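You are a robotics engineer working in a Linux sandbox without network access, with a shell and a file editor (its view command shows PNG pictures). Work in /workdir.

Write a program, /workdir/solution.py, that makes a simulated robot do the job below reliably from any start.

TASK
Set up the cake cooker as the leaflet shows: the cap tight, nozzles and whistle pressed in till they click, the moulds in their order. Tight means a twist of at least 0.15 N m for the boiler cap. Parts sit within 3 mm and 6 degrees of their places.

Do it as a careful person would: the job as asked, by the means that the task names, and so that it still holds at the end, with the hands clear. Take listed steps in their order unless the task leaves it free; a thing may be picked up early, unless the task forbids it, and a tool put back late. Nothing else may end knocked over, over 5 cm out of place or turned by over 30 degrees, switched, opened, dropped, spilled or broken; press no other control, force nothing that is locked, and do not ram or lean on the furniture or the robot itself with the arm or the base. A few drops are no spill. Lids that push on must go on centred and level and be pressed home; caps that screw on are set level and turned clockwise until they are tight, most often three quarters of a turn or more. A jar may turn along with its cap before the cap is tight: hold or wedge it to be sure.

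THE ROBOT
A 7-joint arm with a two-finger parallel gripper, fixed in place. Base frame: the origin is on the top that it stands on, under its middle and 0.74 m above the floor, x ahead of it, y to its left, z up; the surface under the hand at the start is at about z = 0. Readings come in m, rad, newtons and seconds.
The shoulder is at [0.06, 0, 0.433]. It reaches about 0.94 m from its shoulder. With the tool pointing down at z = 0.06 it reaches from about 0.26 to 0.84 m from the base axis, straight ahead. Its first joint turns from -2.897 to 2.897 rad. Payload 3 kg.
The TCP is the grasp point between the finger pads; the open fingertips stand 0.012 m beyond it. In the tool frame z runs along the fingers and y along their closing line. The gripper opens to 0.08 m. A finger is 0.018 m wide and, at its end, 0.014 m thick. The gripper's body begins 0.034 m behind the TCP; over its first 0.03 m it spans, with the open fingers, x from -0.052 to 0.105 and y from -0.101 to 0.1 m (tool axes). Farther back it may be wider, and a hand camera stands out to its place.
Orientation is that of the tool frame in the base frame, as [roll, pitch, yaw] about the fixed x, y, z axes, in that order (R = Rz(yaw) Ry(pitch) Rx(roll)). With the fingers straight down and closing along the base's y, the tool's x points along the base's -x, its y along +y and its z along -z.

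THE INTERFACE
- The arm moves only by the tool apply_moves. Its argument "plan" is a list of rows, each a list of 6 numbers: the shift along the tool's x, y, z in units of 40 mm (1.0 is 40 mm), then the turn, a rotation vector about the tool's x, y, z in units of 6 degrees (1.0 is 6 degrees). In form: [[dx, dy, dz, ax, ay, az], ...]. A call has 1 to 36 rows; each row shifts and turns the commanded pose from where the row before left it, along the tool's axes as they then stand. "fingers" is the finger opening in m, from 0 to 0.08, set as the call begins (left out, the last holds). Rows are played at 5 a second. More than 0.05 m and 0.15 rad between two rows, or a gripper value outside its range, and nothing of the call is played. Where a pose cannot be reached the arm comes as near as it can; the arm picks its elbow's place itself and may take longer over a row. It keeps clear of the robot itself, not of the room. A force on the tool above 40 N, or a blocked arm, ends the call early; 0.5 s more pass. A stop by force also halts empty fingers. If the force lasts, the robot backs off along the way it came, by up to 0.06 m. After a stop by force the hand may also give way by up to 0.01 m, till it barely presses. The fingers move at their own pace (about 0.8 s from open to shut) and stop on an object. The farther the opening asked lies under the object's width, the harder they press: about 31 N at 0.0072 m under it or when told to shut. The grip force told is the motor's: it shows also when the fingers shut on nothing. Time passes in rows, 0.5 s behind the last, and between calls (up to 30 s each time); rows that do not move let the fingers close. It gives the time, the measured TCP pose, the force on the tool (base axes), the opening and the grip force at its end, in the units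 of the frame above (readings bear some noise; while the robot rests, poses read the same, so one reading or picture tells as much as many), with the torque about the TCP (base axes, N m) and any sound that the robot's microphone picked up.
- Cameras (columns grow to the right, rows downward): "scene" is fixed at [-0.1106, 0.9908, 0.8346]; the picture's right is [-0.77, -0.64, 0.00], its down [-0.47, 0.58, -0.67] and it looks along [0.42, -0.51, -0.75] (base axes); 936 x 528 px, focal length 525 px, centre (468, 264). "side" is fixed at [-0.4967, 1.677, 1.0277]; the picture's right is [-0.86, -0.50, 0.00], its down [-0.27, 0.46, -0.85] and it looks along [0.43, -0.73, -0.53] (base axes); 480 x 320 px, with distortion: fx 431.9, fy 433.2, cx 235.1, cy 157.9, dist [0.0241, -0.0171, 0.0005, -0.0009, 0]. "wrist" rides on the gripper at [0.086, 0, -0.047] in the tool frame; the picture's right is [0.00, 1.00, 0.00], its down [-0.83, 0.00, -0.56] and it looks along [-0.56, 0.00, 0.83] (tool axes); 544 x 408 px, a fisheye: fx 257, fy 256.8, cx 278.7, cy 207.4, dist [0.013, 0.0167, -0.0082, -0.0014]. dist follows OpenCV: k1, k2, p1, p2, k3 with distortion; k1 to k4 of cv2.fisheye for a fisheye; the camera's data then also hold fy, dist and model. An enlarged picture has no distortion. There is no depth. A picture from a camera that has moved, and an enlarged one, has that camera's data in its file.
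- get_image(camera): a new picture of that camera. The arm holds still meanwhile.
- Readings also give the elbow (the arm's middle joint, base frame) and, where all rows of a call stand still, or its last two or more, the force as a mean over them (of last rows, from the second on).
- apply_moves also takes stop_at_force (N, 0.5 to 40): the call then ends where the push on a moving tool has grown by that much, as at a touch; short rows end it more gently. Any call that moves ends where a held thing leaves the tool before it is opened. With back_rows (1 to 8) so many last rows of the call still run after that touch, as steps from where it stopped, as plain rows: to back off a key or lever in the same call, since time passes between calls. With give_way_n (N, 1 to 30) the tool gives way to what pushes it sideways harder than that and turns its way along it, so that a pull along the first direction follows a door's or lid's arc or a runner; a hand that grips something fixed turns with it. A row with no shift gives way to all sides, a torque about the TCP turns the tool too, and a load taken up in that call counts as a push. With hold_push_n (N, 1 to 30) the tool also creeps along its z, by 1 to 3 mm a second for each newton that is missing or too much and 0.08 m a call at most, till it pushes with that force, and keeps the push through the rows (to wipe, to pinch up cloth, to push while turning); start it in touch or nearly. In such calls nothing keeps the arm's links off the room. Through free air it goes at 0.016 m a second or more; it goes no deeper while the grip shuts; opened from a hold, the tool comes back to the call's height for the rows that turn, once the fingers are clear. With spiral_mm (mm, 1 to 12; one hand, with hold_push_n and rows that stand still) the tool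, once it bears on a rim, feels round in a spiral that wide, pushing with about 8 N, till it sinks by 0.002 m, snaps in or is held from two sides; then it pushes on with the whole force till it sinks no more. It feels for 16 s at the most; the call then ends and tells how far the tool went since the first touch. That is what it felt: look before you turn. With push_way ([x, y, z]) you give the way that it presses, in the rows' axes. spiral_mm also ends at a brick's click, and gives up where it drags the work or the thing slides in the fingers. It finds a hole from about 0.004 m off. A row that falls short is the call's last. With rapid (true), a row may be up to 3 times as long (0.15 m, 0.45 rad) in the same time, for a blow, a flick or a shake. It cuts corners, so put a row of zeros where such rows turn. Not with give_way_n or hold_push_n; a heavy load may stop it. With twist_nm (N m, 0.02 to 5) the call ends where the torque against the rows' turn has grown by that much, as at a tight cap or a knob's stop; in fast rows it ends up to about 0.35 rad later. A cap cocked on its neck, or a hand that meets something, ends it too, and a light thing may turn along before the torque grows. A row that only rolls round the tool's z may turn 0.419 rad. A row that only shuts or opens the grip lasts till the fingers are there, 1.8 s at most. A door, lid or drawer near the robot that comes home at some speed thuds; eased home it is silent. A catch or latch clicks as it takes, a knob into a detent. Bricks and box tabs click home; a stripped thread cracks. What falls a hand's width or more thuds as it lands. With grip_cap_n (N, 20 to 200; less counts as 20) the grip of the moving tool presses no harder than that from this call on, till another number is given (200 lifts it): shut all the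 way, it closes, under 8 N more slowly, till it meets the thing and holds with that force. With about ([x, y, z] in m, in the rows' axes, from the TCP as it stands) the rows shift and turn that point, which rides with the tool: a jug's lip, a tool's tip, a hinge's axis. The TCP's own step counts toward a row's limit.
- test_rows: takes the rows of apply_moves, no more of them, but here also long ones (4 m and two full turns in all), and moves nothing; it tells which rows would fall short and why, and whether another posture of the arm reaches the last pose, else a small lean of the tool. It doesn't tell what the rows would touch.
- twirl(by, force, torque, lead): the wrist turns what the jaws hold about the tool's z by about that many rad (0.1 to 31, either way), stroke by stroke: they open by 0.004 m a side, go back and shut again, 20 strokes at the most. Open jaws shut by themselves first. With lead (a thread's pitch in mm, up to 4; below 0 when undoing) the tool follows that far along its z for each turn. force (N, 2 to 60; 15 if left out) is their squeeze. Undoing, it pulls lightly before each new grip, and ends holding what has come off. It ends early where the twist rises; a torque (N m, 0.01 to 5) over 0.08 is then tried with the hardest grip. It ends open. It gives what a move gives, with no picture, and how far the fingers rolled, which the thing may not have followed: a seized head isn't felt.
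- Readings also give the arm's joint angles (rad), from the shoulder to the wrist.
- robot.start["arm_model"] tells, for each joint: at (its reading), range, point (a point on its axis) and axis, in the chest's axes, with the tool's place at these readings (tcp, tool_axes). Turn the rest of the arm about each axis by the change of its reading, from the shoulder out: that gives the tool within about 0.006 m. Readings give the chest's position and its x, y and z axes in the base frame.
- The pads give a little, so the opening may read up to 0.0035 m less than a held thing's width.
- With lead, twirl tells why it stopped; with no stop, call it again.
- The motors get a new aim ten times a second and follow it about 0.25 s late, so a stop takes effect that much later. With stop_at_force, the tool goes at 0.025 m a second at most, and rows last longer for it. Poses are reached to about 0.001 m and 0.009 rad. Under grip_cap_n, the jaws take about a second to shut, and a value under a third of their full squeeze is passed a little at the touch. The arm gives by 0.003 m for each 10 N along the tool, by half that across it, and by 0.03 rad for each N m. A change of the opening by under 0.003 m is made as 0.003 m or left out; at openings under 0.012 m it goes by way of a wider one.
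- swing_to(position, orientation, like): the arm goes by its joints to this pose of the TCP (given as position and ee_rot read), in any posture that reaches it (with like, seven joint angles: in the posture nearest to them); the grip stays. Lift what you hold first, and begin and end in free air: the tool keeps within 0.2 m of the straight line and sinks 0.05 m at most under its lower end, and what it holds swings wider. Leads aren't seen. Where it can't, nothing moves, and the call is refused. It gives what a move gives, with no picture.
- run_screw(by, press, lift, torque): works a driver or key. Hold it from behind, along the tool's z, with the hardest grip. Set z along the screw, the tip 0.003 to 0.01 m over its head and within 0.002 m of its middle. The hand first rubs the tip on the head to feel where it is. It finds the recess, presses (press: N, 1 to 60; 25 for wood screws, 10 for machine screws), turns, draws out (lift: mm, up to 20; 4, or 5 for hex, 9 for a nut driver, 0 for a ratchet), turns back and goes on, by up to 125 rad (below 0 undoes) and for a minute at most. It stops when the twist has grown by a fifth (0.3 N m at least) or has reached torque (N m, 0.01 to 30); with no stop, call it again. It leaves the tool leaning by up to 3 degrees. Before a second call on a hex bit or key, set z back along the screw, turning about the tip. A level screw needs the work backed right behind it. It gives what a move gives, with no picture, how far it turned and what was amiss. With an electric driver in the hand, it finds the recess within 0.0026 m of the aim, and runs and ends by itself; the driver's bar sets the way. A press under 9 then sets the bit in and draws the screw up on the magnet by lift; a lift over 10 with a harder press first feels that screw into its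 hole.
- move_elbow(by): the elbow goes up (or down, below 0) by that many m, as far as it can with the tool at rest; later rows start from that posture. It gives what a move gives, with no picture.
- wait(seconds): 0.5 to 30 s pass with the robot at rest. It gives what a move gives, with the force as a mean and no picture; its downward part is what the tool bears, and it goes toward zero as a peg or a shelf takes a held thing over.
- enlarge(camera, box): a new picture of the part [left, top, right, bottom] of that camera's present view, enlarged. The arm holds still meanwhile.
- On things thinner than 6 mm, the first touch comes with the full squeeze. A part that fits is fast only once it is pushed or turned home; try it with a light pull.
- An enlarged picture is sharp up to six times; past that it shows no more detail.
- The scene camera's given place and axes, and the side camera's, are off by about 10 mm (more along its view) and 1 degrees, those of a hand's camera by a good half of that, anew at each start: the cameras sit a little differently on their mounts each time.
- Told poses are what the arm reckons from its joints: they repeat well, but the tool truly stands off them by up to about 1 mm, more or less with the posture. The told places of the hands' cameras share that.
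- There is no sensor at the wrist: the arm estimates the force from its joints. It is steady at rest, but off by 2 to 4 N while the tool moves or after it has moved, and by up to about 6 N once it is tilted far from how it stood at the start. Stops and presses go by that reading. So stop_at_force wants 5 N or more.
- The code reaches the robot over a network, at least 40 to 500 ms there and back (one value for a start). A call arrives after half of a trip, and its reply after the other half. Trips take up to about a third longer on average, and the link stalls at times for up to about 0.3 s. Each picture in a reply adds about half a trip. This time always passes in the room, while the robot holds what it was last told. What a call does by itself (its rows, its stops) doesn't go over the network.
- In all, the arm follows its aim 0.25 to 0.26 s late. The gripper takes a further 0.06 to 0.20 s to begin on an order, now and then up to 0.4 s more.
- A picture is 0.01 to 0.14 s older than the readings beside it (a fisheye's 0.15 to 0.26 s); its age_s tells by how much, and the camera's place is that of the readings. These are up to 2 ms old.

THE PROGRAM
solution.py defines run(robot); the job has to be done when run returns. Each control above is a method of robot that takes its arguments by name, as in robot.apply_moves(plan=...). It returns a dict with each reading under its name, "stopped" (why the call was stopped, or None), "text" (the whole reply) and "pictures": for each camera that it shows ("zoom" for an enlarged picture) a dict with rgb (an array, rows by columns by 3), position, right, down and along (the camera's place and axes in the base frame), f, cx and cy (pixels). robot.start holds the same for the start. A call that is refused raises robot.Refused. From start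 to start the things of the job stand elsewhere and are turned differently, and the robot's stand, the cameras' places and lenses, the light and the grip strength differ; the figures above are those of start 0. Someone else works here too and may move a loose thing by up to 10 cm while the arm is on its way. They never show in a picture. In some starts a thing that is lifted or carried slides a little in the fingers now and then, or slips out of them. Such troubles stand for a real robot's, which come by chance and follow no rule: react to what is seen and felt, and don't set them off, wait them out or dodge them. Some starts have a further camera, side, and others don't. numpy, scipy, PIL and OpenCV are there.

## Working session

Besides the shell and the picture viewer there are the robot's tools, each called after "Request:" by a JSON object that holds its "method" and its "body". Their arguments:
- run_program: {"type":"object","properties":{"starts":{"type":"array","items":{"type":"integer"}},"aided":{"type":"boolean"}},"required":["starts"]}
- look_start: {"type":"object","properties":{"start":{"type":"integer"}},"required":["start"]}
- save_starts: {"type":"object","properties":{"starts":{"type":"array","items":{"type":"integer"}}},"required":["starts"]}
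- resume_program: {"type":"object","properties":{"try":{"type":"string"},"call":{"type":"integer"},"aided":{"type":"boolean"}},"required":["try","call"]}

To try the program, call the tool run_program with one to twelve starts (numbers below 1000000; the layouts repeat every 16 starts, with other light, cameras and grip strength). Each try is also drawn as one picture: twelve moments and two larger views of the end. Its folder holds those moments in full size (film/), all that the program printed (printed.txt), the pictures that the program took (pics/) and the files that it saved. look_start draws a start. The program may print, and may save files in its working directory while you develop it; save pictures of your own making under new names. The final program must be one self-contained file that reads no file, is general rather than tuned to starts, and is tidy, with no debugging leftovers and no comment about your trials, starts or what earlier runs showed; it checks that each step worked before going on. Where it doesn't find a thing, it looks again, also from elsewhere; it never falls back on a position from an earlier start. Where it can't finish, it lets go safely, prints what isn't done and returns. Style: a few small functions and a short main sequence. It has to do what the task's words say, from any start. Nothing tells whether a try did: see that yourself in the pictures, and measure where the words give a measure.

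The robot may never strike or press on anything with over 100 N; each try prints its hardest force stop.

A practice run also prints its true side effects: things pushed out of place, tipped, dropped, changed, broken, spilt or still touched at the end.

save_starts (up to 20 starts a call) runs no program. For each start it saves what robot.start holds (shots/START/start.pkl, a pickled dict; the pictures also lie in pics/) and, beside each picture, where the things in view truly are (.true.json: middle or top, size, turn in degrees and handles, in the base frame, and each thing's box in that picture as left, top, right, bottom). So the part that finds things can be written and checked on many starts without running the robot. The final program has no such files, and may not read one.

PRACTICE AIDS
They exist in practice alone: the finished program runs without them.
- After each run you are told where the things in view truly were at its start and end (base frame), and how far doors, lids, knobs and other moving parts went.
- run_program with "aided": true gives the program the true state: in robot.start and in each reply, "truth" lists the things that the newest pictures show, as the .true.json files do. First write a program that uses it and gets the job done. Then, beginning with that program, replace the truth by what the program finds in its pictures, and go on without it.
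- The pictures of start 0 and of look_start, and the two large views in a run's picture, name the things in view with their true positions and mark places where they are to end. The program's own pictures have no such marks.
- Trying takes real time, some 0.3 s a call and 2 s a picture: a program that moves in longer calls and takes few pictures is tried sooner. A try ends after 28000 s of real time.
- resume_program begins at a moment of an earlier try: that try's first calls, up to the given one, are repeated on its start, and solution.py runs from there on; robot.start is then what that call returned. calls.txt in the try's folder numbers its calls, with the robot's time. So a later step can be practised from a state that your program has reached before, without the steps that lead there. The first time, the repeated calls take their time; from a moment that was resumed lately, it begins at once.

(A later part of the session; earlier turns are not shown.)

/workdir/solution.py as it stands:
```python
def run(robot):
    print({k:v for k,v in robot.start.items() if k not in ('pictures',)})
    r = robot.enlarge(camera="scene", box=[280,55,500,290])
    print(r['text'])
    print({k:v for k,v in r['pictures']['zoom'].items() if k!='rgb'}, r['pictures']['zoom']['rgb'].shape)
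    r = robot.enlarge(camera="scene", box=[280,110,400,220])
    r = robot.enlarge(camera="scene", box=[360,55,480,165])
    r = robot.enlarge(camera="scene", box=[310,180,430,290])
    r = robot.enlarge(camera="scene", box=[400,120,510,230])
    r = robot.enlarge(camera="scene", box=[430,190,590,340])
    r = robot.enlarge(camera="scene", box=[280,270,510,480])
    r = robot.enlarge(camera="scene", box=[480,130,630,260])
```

View /workdir/dev/sheet0.png

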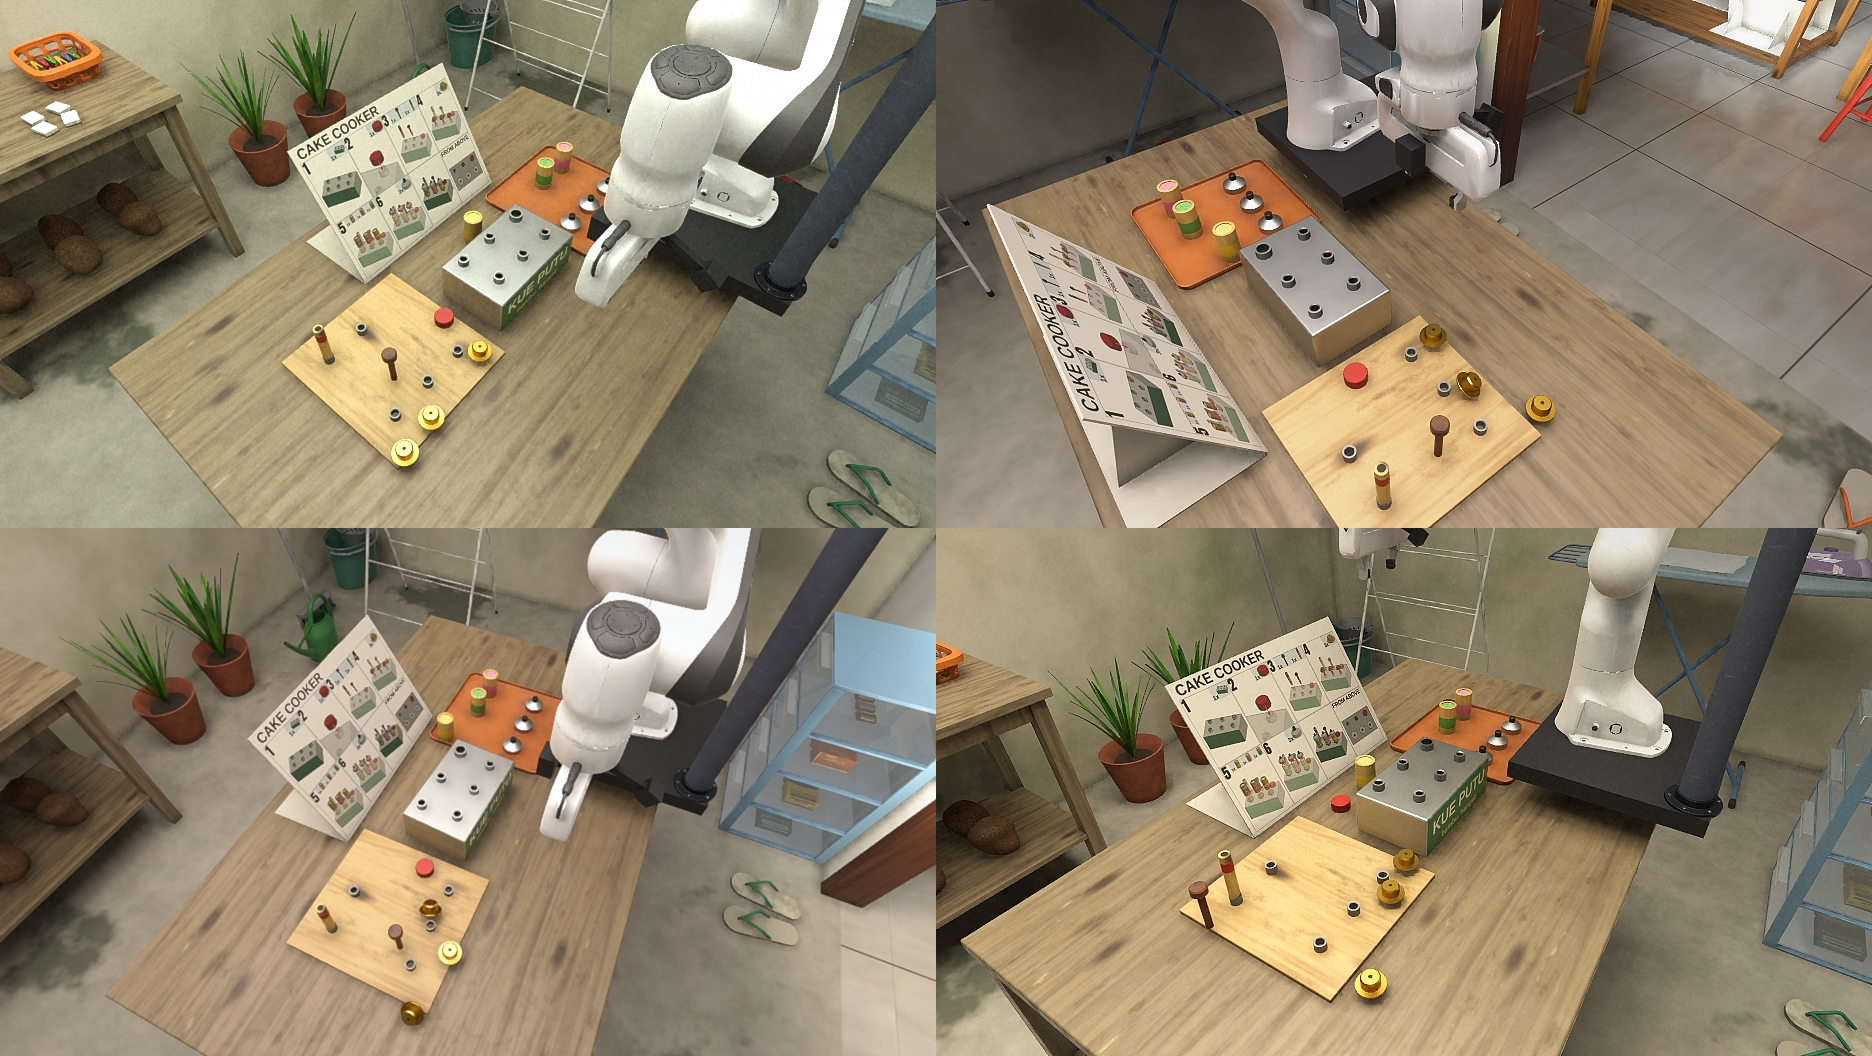

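View /workdir/dev/sheet1.png

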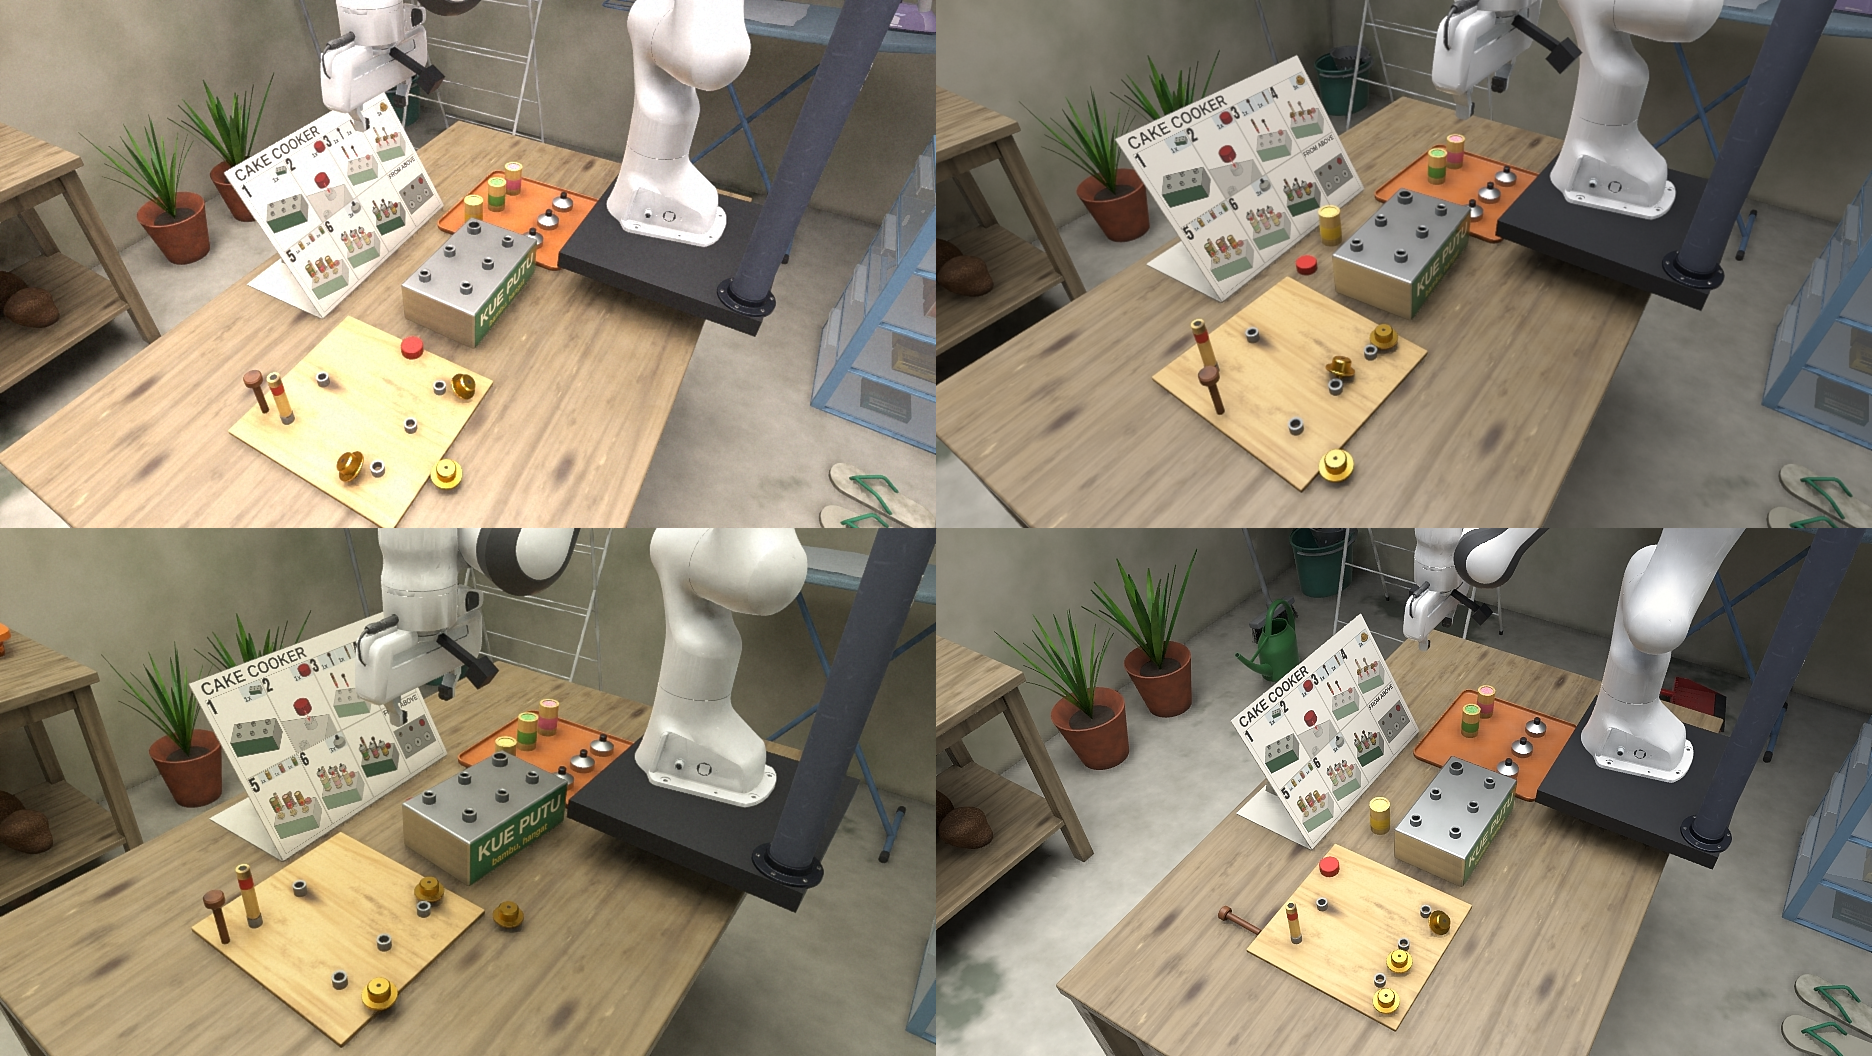

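View /workdir/dev/sheet2.png

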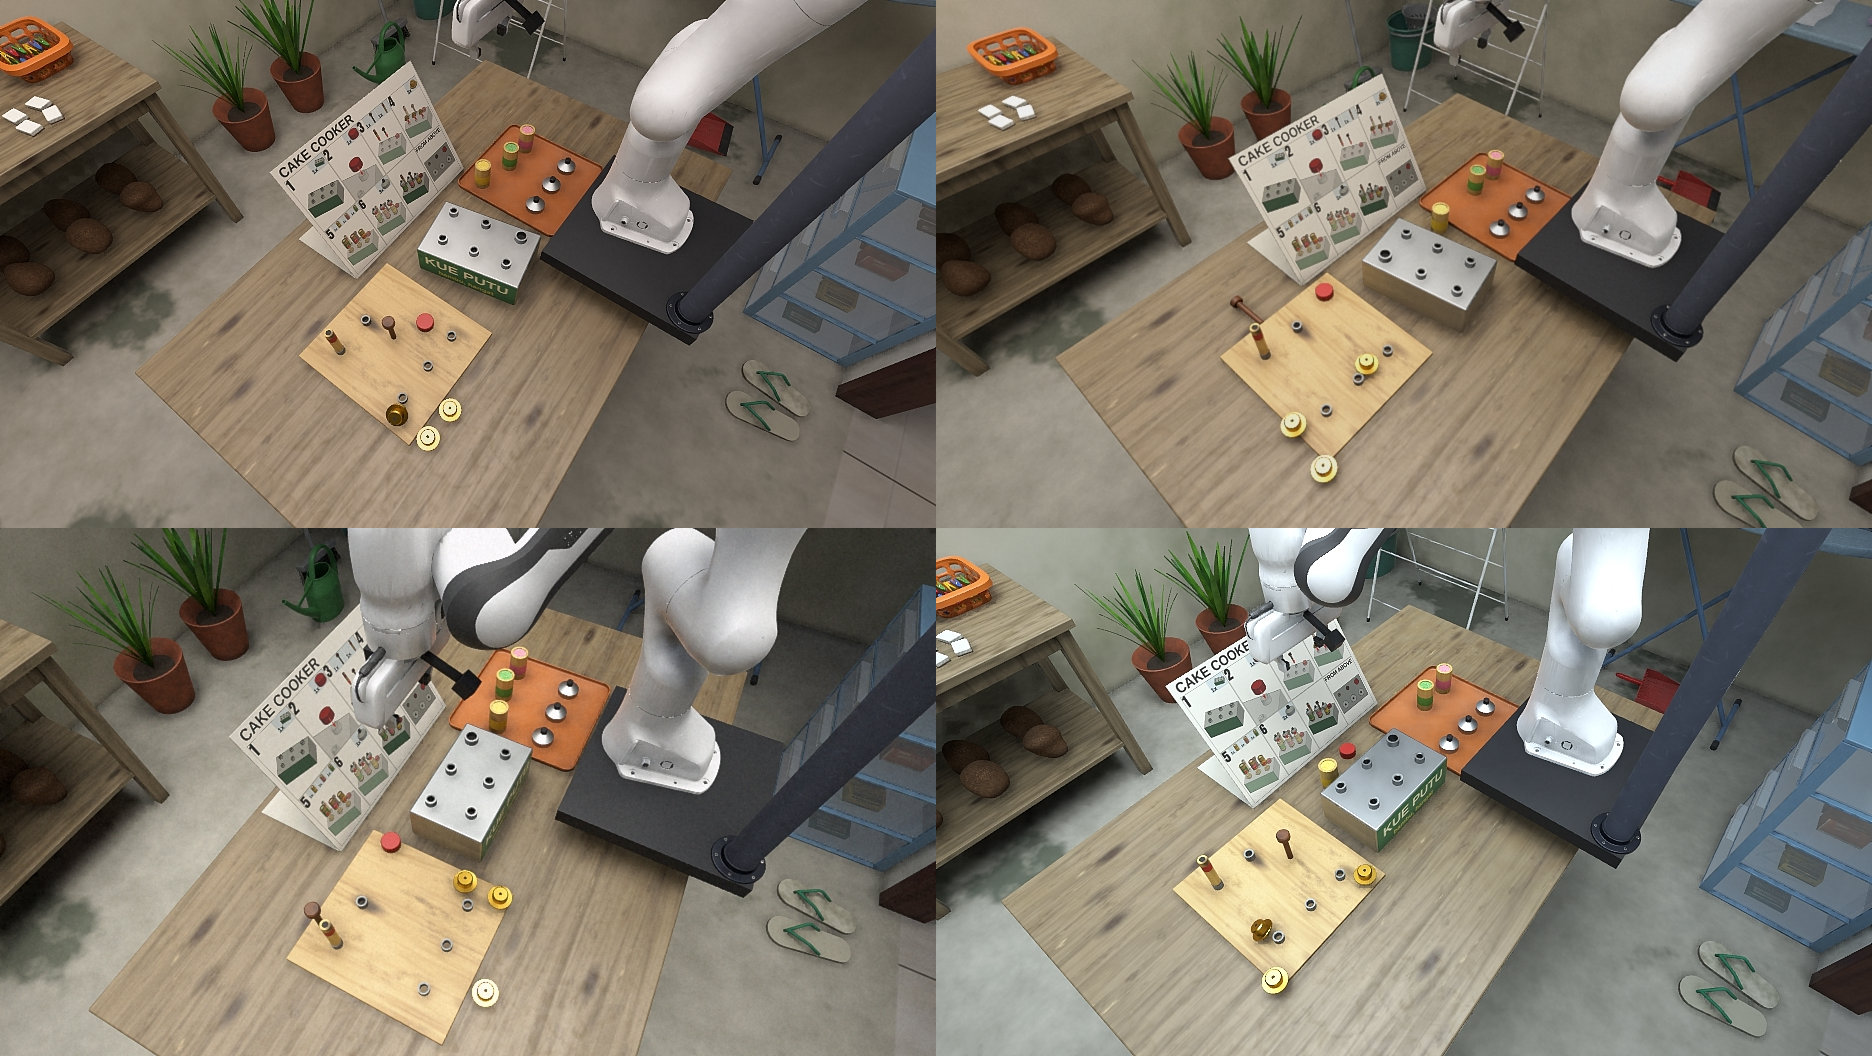

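View /workdir/dev/sheet3.png

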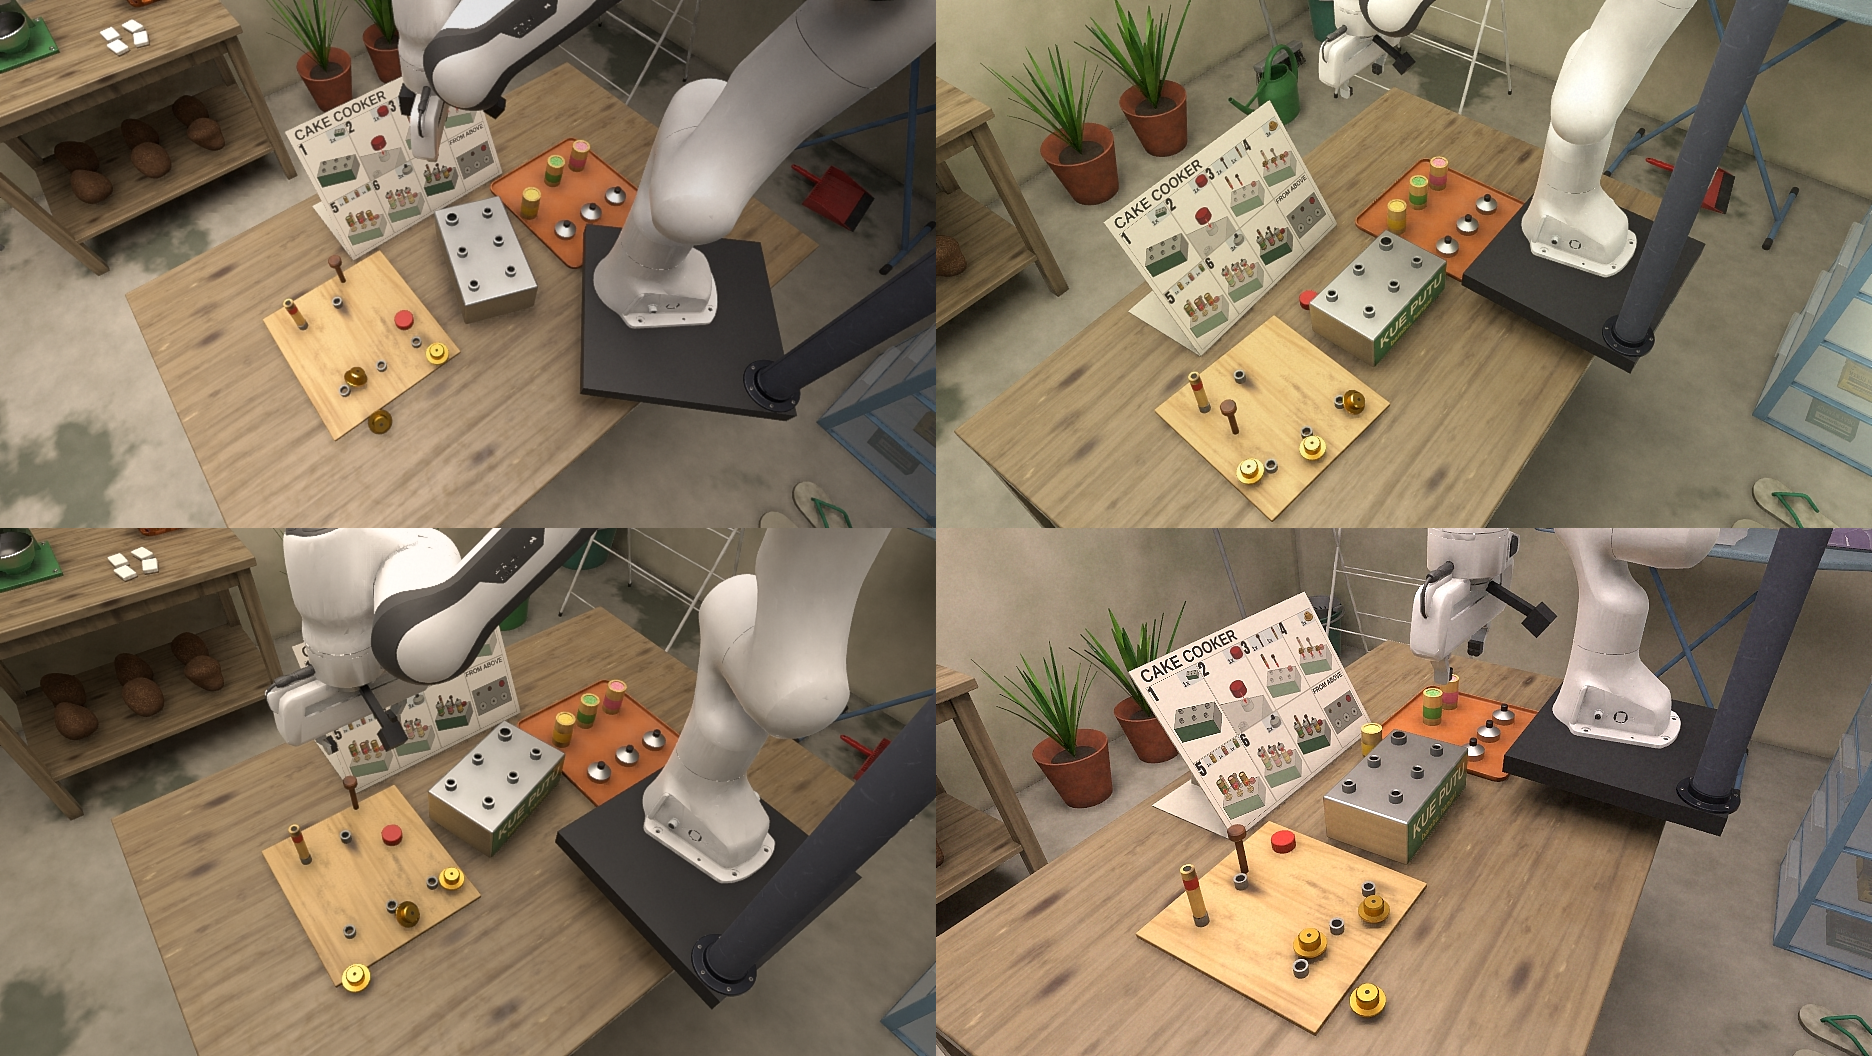

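```bash
cd /workdir; cat > dev/base.py <<'EOF'
import numpy as np, cv2, time, pickle
from scipy.spatial.transform import Rotation as Rot, Slerp
def Rof(r): return Rot.from_euler('xyz', r['ee_rot']).as_matrix()
def down(yaw):
    # tool x points along yaw
    x=np.array([np.cos(yaw),np.sin(yaw),0]); z=np.array([0,0,-1.]); return np.column_stack([x,np.cross(z,x),z])
class Arm:
    def __init__(s,robot):
        s.robot=robot; s.r=robot.start
    @property
    def p(s): return np.array(s.r['position'])
    @property
    def R(s): return Rof(s.r)
    def rows(s,p,R,step=0.04,turn=0.12):
        p0,R0=s.p,s.R
        rv=Rot.from_matrix(R0.T@R).as_rotvec()
        n=int(max(1,np.ceil(np.linalg.norm(p-p0)/step),np.ceil(np.linalg.norm(rv)/turn)))
        out=[]
        for i in range(n):
            Ri=R0@Rot.from_rotvec(rv*i/n).as_matrix()
            out.append(list(Ri.T@(p-p0)/n/0.04)+list(np.degrees(rv/n)/6))
        return [[float(v) for v in r] for r in out]
    def go(s,p,R=None,step=0.04,turn=0.12,still=0,**kw):
        p=np.array(p,float); R=s.R if R is None else R
        rows=s.rows(p,R,step,turn)+[[0]*6]*still
        for i in range(0,len(rows),36):
            s.r=s.robot.apply_moves(plan=rows[i:i+36],**kw)
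        return s.r
    def show(s,tag=''):
        r=s.r
        print(tag,'t',r['t'],'p',r['position'],'rot',r['ee_rot'],'F',r['wrist_force'],'T',r['torque'],'w',r['gripper_width'],r['grip_force'],'stop',r['stopped'],{k:v for k,v in r.items() if k not in('t','position','ee_rot','wrist_force','torque','gripper_width','grip_force','stopped','text','pictures','truth','joint angles','elbow','chest position','chest axes','arm_model')})
EOF
cat dev/base.py > solution.py; cat >> solution.py <<'EOF'
def run(robot):
    import os
    print(os.getcwd(), os.listdir('.'), dir(robot))
    a=Arm(robot)
    t=time.time()
    a.go([0.27,0.41,0.30],down(np.pi)); a.show(); print(a.r['text'], list(a.r), list(a.r['pictures']), time.time()-t); t=time.time()
    r=robot.get_image(camera='wrist'); print(r['text'], list(r), {k:v for k,v in r['pictures']['wrist'].items() if k!='rgb'},time.time()-t); t=time.time()
    r=robot.enlarge(camera='wrist',box=[136,102,408,306]); print(r['text'], list(r), {k:v for k,v in r['pictures']['zoom'].items() if k!='rgb'},r['pictures']['zoom']['rgb'].shape,time.time()-t); t=time.time()
    r=robot.enlarge(camera='wrist',box=[233,230,324,298]); print(r['text'], list(r), {k:v for k,v in r['pictures']['zoom'].items() if k!='rgb'},r['pictures']['zoom']['rgb'].shape,time.time()-t); t=time.time()
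    r=robot.enlarge(camera='wrist',box=[20,150,150,300]); print(r['text'], list(r), {k:v for k,v in r['pictures']['zoom'].items() if k!='rgb'},r['pictures']['zoom']['rgb'].shape,time.time()-t); t=time.time()
    r=robot.enlarge(camera='wrist',box=[0,0,544,408]); print(r['text'], list(r), {k:v for k,v in r['pictures']['zoom'].items() if k!='rgb'},r['pictures']['zoom']['rgb'].shape,time.time()-t); t=time.time()
    for k in range(3):
        a.r=robot.apply_moves(plan=[[0]*6]); a.show('still')
    a.go([0.27,0.41,0.30],down(np.pi)); a.show()
    print(robot.test_rows(plan=a.rows(np.array([0.9,0.6,0.1]),a.R,step=1)))
    print(robot.test_rows(plan=a.rows(np.array([0.3,0.6,0.1]),a.R,step=1)))
    for yaw in (90,0,-90):
        print(yaw,robot.test_rows(plan=a.rows(a.p,down(np.radians(yaw+0.1))))['text'])
    print(time.time()-t)
    a.r=robot.swing_to(position=[0.3,0.7,0.25],orientation=[np.pi,0,np.pi]); a.show(); print(a.r['text'])
    r=robot.get_image(camera='wrist')
    a.r=robot.wait(seconds=0.5); a.show(); print(a.r['text'])
EOF
```

```text
(no output)
```

Request:
{"method": "run_program", "body": {"starts": [0]}}

```text
start 0: the program ran to its end; ended at 11 s after 18 calls; force stops 0; side effects: none; picture: runs/003_start0/film.png
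truly, at the start (base frame, m): cake boiler middle [0.27, 0.41, 0.05], turned -90.0 degrees; green bamboo mould middle [0.38, 0.12, 0.038], turned -90.0 degrees; mould lid middle [0.25, 0.2, 0.023], turned -90.0 degrees; pink bamboo mould middle [0.38, 0.04, 0.038], turned -90.0 degrees; mould lid middle [0.25, 0.12, 0.023], turned -90.0 degrees; yellow bamboo mould middle [0.396, 0.37, 0.034], turned -117.0 degrees; mould lid middle [0.25, 0.04, 0.023], turned -90.0 degrees; cake pusher middle [0.278, 0.731, 0.051], turned -140.0 degrees; steam nozzle middle [0.165, 0.817, 0.024], turned 36.0 degrees; steam nozzle middle [0.173, 0.747, 0.024], turned -97.0 degrees; steam nozzle middle [0.192, 0.597, 0.024], turned -73.0 degrees; boiler cap middle [0.293, 0.581, 0.018], turned 7.0 degrees; bamboo whistle middle [0.395, 0.78, 0.059], turned -90.0 degrees
truly, at the end (base frame, m): cake boiler middle [0.27, 0.41, 0.05], turned -90.0 degrees; green bamboo mould middle [0.38, 0.12, 0.038], turned -90.0 degrees; mould lid middle [0.25, 0.2, 0.023], turned -90.0 degrees; pink bamboo mould middle [0.38, 0.04, 0.038], turned -90.0 degrees; mould lid middle [0.25, 0.12, 0.023], turned -90.0 degrees; yellow bamboo mould middle [0.396, 0.37, 0.034], turned -117.0 degrees; mould lid middle [0.25, 0.04, 0.023], turned -90.0 degrees; cake pusher middle [0.278, 0.731, 0.051], turned -140.0 degrees; steam nozzle middle [0.165, 0.817, 0.024], turned 36.0 degrees; steam nozzle middle [0.173, 0.747, 0.024], turned -97.0 degrees; steam nozzle middle [0.192, 0.597, 0.024], turned -73.0 degrees; boiler cap middle [0.293, 0.581, 0.018], turned 7.0 degrees; bamboo whistle middle [0.395, 0.78, 0.059], turned -90.0 degrees; nozzle board middle [0.31, 0.7, 0.013], turned -90.0 degrees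; cake cooker leaflet middle [0.577, 0.404, 0.133], turned -90.0 degrees
 0.4092, 0.2992] rot [3.142, 0.0, 3.141] F [-0.7, -0.5, 1.7] T [0.18, 0.08, -0.04] w 0.0801 0.0 stop None {'mean force': [-0.71, -0.41, 1.7], "joints allow a turn about the tool's z of": [0.873, -4.712]}
still t 5.7 p [0.2698, 0.4092, 0.2992] rot [3.142, 0.0, 3.141] F [-0.8, -0.4, 1.7] T [0.18, 0.1, -0.03] w 0.0801 0.1 stop None {'mean force': [-0.73, -0.43, 1.67], "joints allow a turn about the tool's z of": [0.873, -4.712]}
 t 6.5 p [0.2698, 0.4107, 0.3003] rot [3.142, 0.0, 3.141] F [-0.6, -0.4, 1.1] T [0.26, 0.04, -0.14] w 0.0801 0.2 stop None {"joints allow a turn about the tool's z of": [0.873, -4.712]}
{'stopped': None, 'text': 'would fall short: row 1 (row 1: the arm is stretched; short by 0.255 m and 0.0 rad; no clear posture reaches the last pose from here)', 'would fall short': 'row 1 (row 1: the arm is stretched; short by 0.255 m and 0.0 rad; no clear posture reaches the last pose from here)', 'pictures': {}}
{'stopped': None, 'text': 'every row is in reach', 'every row is in reach': '', 'pictures': {}}
90 would fall short: row 14 (row 14: the arm would meet the robot's body; short by 0.0 m and 0.105 rad; another posture of the arm reaches the last pose)
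0 would fall short: row 13, 14, 15, 16, 17, 18, 19, 20, 21, 22, 23, 24, 25, 26, 27 (row 13: the arm would meet the robot's body; short by 0.0 m and 0.052 rad; another posture of the arm reaches the last pose)
-90 every row is in reach
9.30228567123413
 t 9.8 p [0.3001, 0.6999, 0.2499] rot [-3.14, 0.002, -3.138] F [0.2, -0.5, 0.5] T [0.2, -0.11, -0.13] w 0.0801 0.0 stop None {}
t: 9.8
position: [0.3001, 0.6999, 0.2499]
ee_rot: [-3.14, 0.002, -3.138]
wrist_force: [0.2, -0.5, 0.5]
torque: [0.2, -0.11, -0.13]
gripper_width: 0.0801
grip_force: 0.0
joint angles: [1.311, 0.801, -0.096, 1.339, 0.08, 1.005, 1.197]
elbow: [0.1409, 0.2731, 0.594]
chest position: [0.0001, -0.0001, 0.4329]
chest axes: [[1.0, 0.0, 0.0], [0.0, 1.0, 0.0], [0.0, 0.0, 1.0]]
 t 11.1 p [0.3002, 0.6999, 0.2498] rot [3.141, 0.002, -3.138] F [0.2, -0.5, 0.5] T [0.17, -0.12, -0.12] w 0.0801 0.1 stop None {'mean force': [0.19, -0.51, 0.53]}
t: 11.1
position: [0.3002, 0.6999, 0.2498]
ee_rot: [3.141, 0.002, -3.138]
wrist_force: [0.2, -0.5, 0.5]
mean force: [0.19, -0.51, 0.53]
torque: [0.17, -0.12, -0.12]
gripper_width: 0.0801
grip_force: 0.1
joint angles: [1.311, 0.801, -0.096, 1.34, 0.08, 1.004, 1.197]
elbow: [0.1411, 0.272, 0.5939]
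chest position: [0.0001, -0.0001, 0.4329]
chest axes: [[1.0, 0.0, 0.0], [0.0, 1.0, 0.0], [0.0, 0.0, 1.0]]
```

```bash
cd /workdir; head -c 6000 runs/003_start0/printed.txt; cat runs/003_start0/calls.txt; ls runs/003_start0 runs/003_start0/pics
```

```text
/workdir/runs/003_start0 ['.link', 'solution.py', 'printed.txt', 'pics'] ['Refused', '__class__', '__delattr__', '__dict__', '__dir__', '__doc__', '__eq__', '__firstlineno__', '__format__', '__ge__', '__getattr__', '__getattribute__', '__getstate__', '__gt__', '__hash__', '__init__', '__init_subclass__', '__le__', '__lt__', '__module__', '__ne__', '__new__', '__reduce__', '__reduce_ex__', '__repr__', '__setattr__', '__sizeof__', '__static_attributes__', '__str__', '__subclasshook__', '__weakref__', '_answer', '_n', 'start']
 t 2.2 p [0.2705, 0.4087, 0.2991] rot [3.14, -0.004, 3.141] F [-0.7, -0.4, 1.7] T [0.16, 0.09, -0.04] w 0.0801 0.2 stop None {"joints allow a turn about the tool's z of": [0.873, -4.712]}
t: 2.2
position: [0.2705, 0.4087, 0.2991]
ee_rot: [3.14, -0.004, 3.141]
wrist_force: [-0.7, -0.4, 1.7]
torque: [0.16, 0.09, -0.04]
gripper_width: 0.0801
grip_force: 0.2
joint angles: [1.487, -0.056, -0.394, 2.513, -0.03, 0.681, 1.115]
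elbow: [0.096, 0.0558, 0.753]
joints allow a turn about the tool's z of: [0.873, -4.712]
chest position: [0.0001, -0.0001, 0.4329]
chest axes: [[1.0, 0.0, 0.0], [0.0, 1.0, 0.0], [0.0, 0.0, 1.0]] ['stopped', 'text', 't', 'position', 'ee_rot', 'wrist_force', 'torque', 'gripper_width', 'grip_force', 'joint angles', 'elbow', "joints allow a turn about the tool's z of", 'chest position', 'chest axes', 'pictures'] [] 3.798379898071289
taken ['stopped', 'text', 'taken', 'pictures'] {'position': array([0.1849, 0.4091, 0.3458]), 'right': array([-0.    ,  1.    ,  0.0012]), 'down': array([ 8.269e-01, -6.000e-04,  5.624e-01]), 'along': array([ 0.5624,  0.0009, -0.8269]), 'f': 257.0, 'cx': 278.7, 'cy': 207.4, 'fy': 256.8, 'dist': array([ 0.013 ,  0.0167, -0.0082, -0.0014]), 'model': 'fisheye', 'age_s': 0.191} 1.618786096572876
1.71 times; it has an f, cx and cy of its own ['stopped', 'text', '1.71 times; it has an f, cx and cy of its own', 'pictures'] {'position': array([0.1846, 0.4093, 0.3457]), 'right': array([4.e-04, 1.e+00, 7.e-04]), 'down': array([ 8.264e-01, -6.000e-04,  5.631e-01]), 'along': array([ 5.631e-01,  3.000e-04, -8.264e-01]), 'f': 439.2, 'cx': 288.1, 'cy': 279.4, 'age_s': 0.172} (544, 544, 3) 1.738847017288208
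5.68 times; it has an f, cx and cy of its own ['stopped', 'text', '5.68 times; it has an f, cx and cy of its own', 'pictures'] {'position': array([0.1845, 0.4094, 0.3457]), 'right': array([4.e-04, 1.e+00, 5.e-04]), 'down': array([ 8.263e-01, -6.000e-04,  5.633e-01]), 'along': array([ 5.633e-01,  2.000e-04, -8.263e-01]), 'f': 1459.2, 'cx': 272.9, 'cy': -63.6, 'age_s': 0.196} (544, 544, 3) 1.5001897811889648
1.95 times; it has an f, cx and cy of its own ['stopped', 'text', '1.95 times; it has an f, cx and cy of its own', 'pictures'] {'position': array([0.1844, 0.4094, 0.3457]), 'right': array([5.e-04, 1.e+00, 5.e-04]), 'down': array([ 8.262e-01, -5.000e-04,  5.634e-01]), 'along': array([ 5.634e-01,  1.000e-04, -8.262e-01]), 'f': 502.3, 'cx': 817.8, 'cy': 212.1, 'age_s': 0.187} (544, 544, 3) 1.636470079421997
0.49 times; it has an f, cx and cy of its own ['stopped', 'text', '0.49 times; it has an f, cx and cy of its own', 'pictures'] {'position': array([0.1844, 0.4094, 0.3457]), 'right': array([5.e-04, 1.e+00, 5.e-04]), 'down': array([ 8.262e-01, -6.000e-04,  5.634e-01]), 'along': array([ 5.634e-01,  1.000e-04, -8.262e-01]), 'f': 126.8, 'cx': 271.8, 'cy': 271.8, 'age_s': 0.188} (544, 544, 3) 1.6277246475219727
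still t 4.0 p [0.2698, 0.4092, 0.2992] rot [3.142, 0.0, 3.141] F [-0.7, -0.5, 1.7] T [0.17, 0.08, -0.04] w 0.0801 0.0 stop None {'mean force': [-0.72, -0.4, 1.7], "joints allow a turn about the tool's z of": [0.873, -4.712]}
still t 4.8 p [0.2698, 0.4092, 0.2992] rot [3.142, 0.0, 3.141] F [-0.7, -0.5, 1.7] T [0.18, 0.08, -0.04] w 0.0801 0.0 stop None {'mean force': [-0.71, -0.41, 1.7], "joints allow a turn about the tool's z of": [0.873, -4.712]}
still t 5.7 p [0.2698, 0.4092, 0.2992] rot [3.142, 0.0, 3.141] F [-0.8, -0.4, 1.7] T [0.18, 0.1, -0.03] w 0.0801 0.1 stop None {'mean force': [-0.73, -0.43, 1.67], "joints allow a turn about the tool's z of": [0.873, -4.712]}
 t 6.5 p [0.2698, 0.4107, 0.3003] rot [3.142, 0.0, 3.141] F [-0.6, -0.4, 1.1] T [0.26, 0.04, -0.14] w 0.0801 0.2 stop None {"joints allow a turn about the tool's z of": [0.873, -4.712]}
{'stopped': None, 'text': 'would fall short: row 1 (row 1: the arm is stretched; short by 0.255 m and 0.0 rad; no clear posture reaches the last pose from here)', 'would fall short': 'row 1 (row 1: the arm is stretched; short by 0.255 m and 0.0 rad; no clear posture reaches the last pose from here)', 'pictures': {}}
{'stopped': None, 'text': 'every row is in reach', 'every row is in reach': '', 'pictures': {}}
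90 would fall short: row 14 (row 14: the arm would meet the robot's body; short by 0.0 m and 0.105 rad; another posture of the arm reaches the last pose)
0 would fall short: row 13, 14, 15, 16, 17, 18, 19, 20, 21, 22, 23, 24, 25, 26, 27 (row 13: the arm would meet the robot's body; short by 0.0 m and 0.052 rad; another posture of the arm reaches the last pose)
-90 every row is in reach
9.30228567123413
 t 9.8 p [0.3001, 0.6999, 0.2499] rot [-3.14, 0.002, -3.138] F [0.2, -0.5, 0.5] T [0.2, -0.11, -0.13] w 0.0801 0.0 stop None {}
t: 9.8
position: [0.3001, 0.6999, 0.2499]
ee_rot: [-3.14, 0.002, -3.138]
wrist_force: [0.2, -0.5, 0.5]
torque: [0.2, -0.11, -0.13]
gripper_width: 0.0801
grip_force: 0.0
joint angles: [1.311, 0.801, -0.096, 1.339, 0.08, 1.005, 1.197]
elbow: [0.1409, 0.2731, 0.594]
chest position: [0.0001, -0.0001, 0.4329]
chest axes: [[1.0, 0.0, 0.0], [0.0, 1.0, 0.0], [0.0, 0.0, 1.0]]
 t 11.1 p [0.3002, 0.6999, 0.2498] rot [3.141, 0.002, -3.138] F [0.2, -0.5, 0.5] T [0.17, -0.12, -0.12] w 0.0801 0.1 stop None {'mean force': [0.19, -0.51, 0.53]}
t: 11.1
position: [0.3002, 0.6999, 0.2498]
ee_rot: [3.141, 0.002, -3.138]
wrist_force: [0.2, -0.5, 0.5]
mean force: [0.19, -0.51, 0.53]
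torque: [0.17, -0.12, -0.12]
gripper_width: 0.0801
grip_force: 0.1
joint angles: [1.311, 0.801, -0.096, 11 2.2 s apply_moves
2 2.4 s get_image
3 2.5 s enlarge
4 2.7 s enlarge
5 2.9 s enlarge
6 3.1 s enlarge
7 4.0 s apply_moves
8 4.8 s apply_moves
9 5.7 s apply_moves
10 6.5 s apply_moves
11 6.6 s test_rows
12 6.7 s test_rows
13 6.9 s test_rows
14 7.0 s test_rows
15 7.1 s test_rows
16 9.8 s swing_to
17 9.9 s get_image
18 11.1 s wait
runs/003_start0:
calls.txt
film
film.png
pics
printed.txt
solution.py

runs/003_start0/pics:
000_scene.json
000_scene.png
000_side.json
000_side.png
000_wrist.json
000_wrist.png
002_wrist.json
002_wrist.png
003_zoom.json
003_zoom.png
004_zoom.json
004_zoom.png
005_zoom.json
005_zoom.png
006_zoom.json
006_zoom.png
018_wrist.json
018_wrist.png
```

```bash
cd /workdir; cat > dev/mont.py <<'EOF'
import sys, cv2, numpy as np
def mont(ims, out, cols=3, size=None):
    ims=[cv2.imread(i) if isinstance(i,str) else i for i in ims]
    if size: ims=[cv2.resize(i,None,fx=size/max(i.shape[:2]),fy=size/max(i.shape[:2]),interpolation=cv2.INTER_AREA) for i in ims]
    h=max(i.shape[0] for i in ims); w=max(i.shape[1] for i in ims)
    rows=(len(ims)+cols-1)//cols
    M=np.zeros((rows*h,cols*w,3),np.uint8)
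    for k,i in enumerate(ims):
        M[k//cols*h:k//cols*h+i.shape[0],k%cols*w:k%cols*w+i.shape[1]]=i
    cv2.imwrite(out,M)
if __name__=='__main__':
    mont(sys.argv[4:],sys.argv[1],int(sys.argv[2]),int(sys.argv[3]) or None)
EOF
python3 dev/mont.py dev/m.png 3 0 runs/003_start0/pics/00[2-6]*.png runs/003_start0/pics/018_wrist.png
```

```text
(no output)
```

View /workdir/dev/m.png

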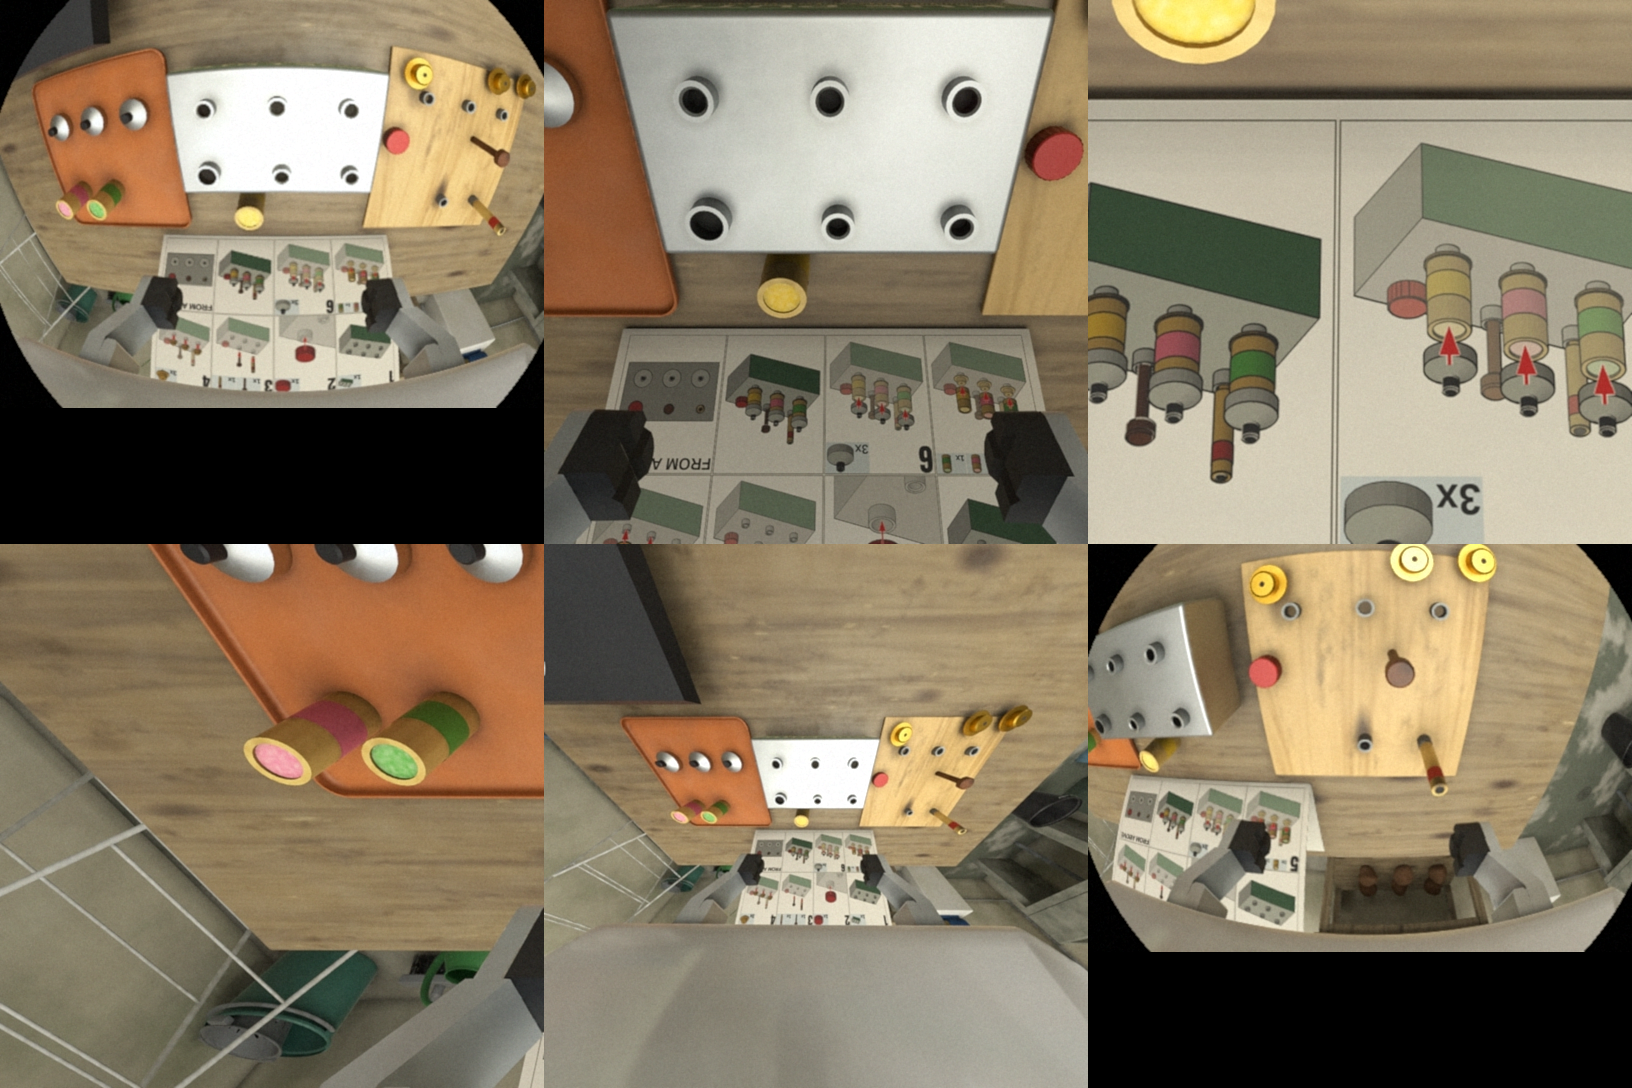

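```bash
cd /workdir; cat >> dev/base.py <<'EOF'
CAM_P=np.array([0.086,0,-0.047]); CAM_R=np.array([[0,1,0],[-0.8265,0,-0.563],[-0.563,0,0.8265]]).T
def fish(pic,P):
    R=np.array([pic['right'],pic['down'],pic['along']]); q=(np.atleast_2d(P)-pic['position'])@R.T
    r=np.hypot(q[:,0],q[:,1]); th=np.arctan2(r,q[:,2]); k=pic['dist']
    d=th*(1+k[0]*th**2+k[1]*th**4+k[2]*th**6+k[3]*th**8)/np.maximum(r,1e-9)
    return np.column_stack([pic['cx']+pic['f']*d*q[:,0],pic['cy']+pic['fy']*d*q[:,1]])
LOG=[]
def zoom_at(a,P,rad,tag=''):
    pic=dict(a.robot.start['pictures']['wrist'])
    R=a.R@CAM_R; pic.update(position=a.p+a.R@CAM_P,right=R[:,0],down=R[:,1],along=R[:,2])
    u=fish(pic,np.array(P))[0]; h=rad/np.linalg.norm(np.array(P)-pic['position'])*pic['f']
    box=[int(max(0,u[0]-h)),int(max(0,u[1]-h)),int(min(544,u[0]+h)),int(min(408,u[1]+h))]
    z=a.robot.enlarge(camera='wrist',box=box)['pictures']['zoom']
    LOG.append(dict(tag=tag,pic=z,p=a.p,R=a.R,q=a.r['joint angles'],w=a.r['gripper_width']))
    pickle.dump(LOG,open('log.pkl','wb'))
    return z
def view(P,yaw,tilt,dist,off=0):
    # camera at azimuth yaw from P; tool leaned by tilt (deg, >0 looks flatter); P lies off deg above the optical axis
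    R=down(np.radians(yaw))@Rot.from_rotvec([0,-np.radians(tilt),0]).as_matrix()
    d=R@CAM_R@np.array([0,-np.sin(np.radians(off)),np.cos(np.radians(off))])
    return np.array(P)-d*dist-R@CAM_P,R
EOF
cat dev/base.py > solution.py; cat >> solution.py <<'EOF'
def run(robot):
    a=Arm(robot)
    def goto(p,R):
        print(np.round(p,3))
        a.r=robot.swing_to(position=[float(v) for v in p],orientation=[float(v) for v in Rot.from_matrix(R).as_euler('xyz')],like=a.r['joint angles'])
        a.r=robot.wait(seconds=0.5); a.show()
    B=[0.27,0.41,0.099]
    for yaw,tilt,dist in [(180,-20,0.25),(180,10,0.28),(270,-20,0.25),(270,15,0.3),(350,-20,0.28),(225,-34,0.2),(140,-10,0.27)]:
        try:
            goto(*view(B,yaw,tilt,dist)); zoom_at(a,B,0.125,'boiler')
        except robot.Refused as e: print('refused',e)
    for yaw,tilt in [(180,-30),(270,10)]:
        S=[0.235,0.49,0.099]
        goto(*view(S,yaw,tilt,0.16)); zoom_at(a,S,0.025,'socket')
        S=[0.315,0.33,0.099]
        goto(*view(S,yaw,tilt,0.16)); zoom_at(a,S,0.025,'neck')
    for name,P,rad,views in [('cap',[0.293,0.581,0.018],0.035,[(180,-25,0.26),(225,10,0.3)]),
        ('nozzle',[0.173,0.747,0.024],0.035,[(180,-25,0.25),(180,25,0.3),(250,25,0.35)]),
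        ('pusher',[0.278,0.731,0.051],0.055,[(180,-15,0.25),(180,25,0.3)]),
        ('whistle',[0.395,0.78,0.059],0.06,[(180,-15,0.25),(200,25,0.35)]),
        ('green',[0.38,0.12,0.038],0.05,[(180,-25,0.25),(300,20,0.35)]),
        ('lid',[0.25,0.12,0.023],0.04,[(270,-25,0.25),(340,10,0.35)])]:
        for yaw,tilt,dist in views:
            try:
                goto(*view(P,yaw,tilt,dist)); zoom_at(a,P,rad,name)
            except robot.Refused as e: print('refused',e)
EOF
python3 - <<'EOF'
exec(open('/workdir/dev/base.py').read())
for a in [(180,-20,0.25),(180,25,0.3),(350,-20,0.28),(270,10,0.16),(270,-30,0.16)]:
    p,R=view([0,0,0],*a); print(a,p.round(3),R[:,2].round(2),(p+R@CAM_P).round(3))
EOF
```

```text
(180, -20, 0.25) [ 0.003 -0.     0.169] [-0.34  0.   -0.94] [-0.062  0.     0.242]
(180, 25, 0.3) [-0.16   0.     0.147] [ 0.42 -0.   -0.91] [-0.258  0.     0.153]
(350, -20, 0.28) [ 0.004 -0.001  0.198] [ 0.34 -0.06 -0.94] [ 0.068 -0.012  0.271]
(270, 10, 0.16) [-0.    -0.019  0.083] [ 0.    0.17 -0.98] [-0.    -0.112  0.115]
(270, -30, 0.16) [0.    0.039 0.076] [-0.   -0.5  -0.87] [-0.    -0.012  0.16 ]
```

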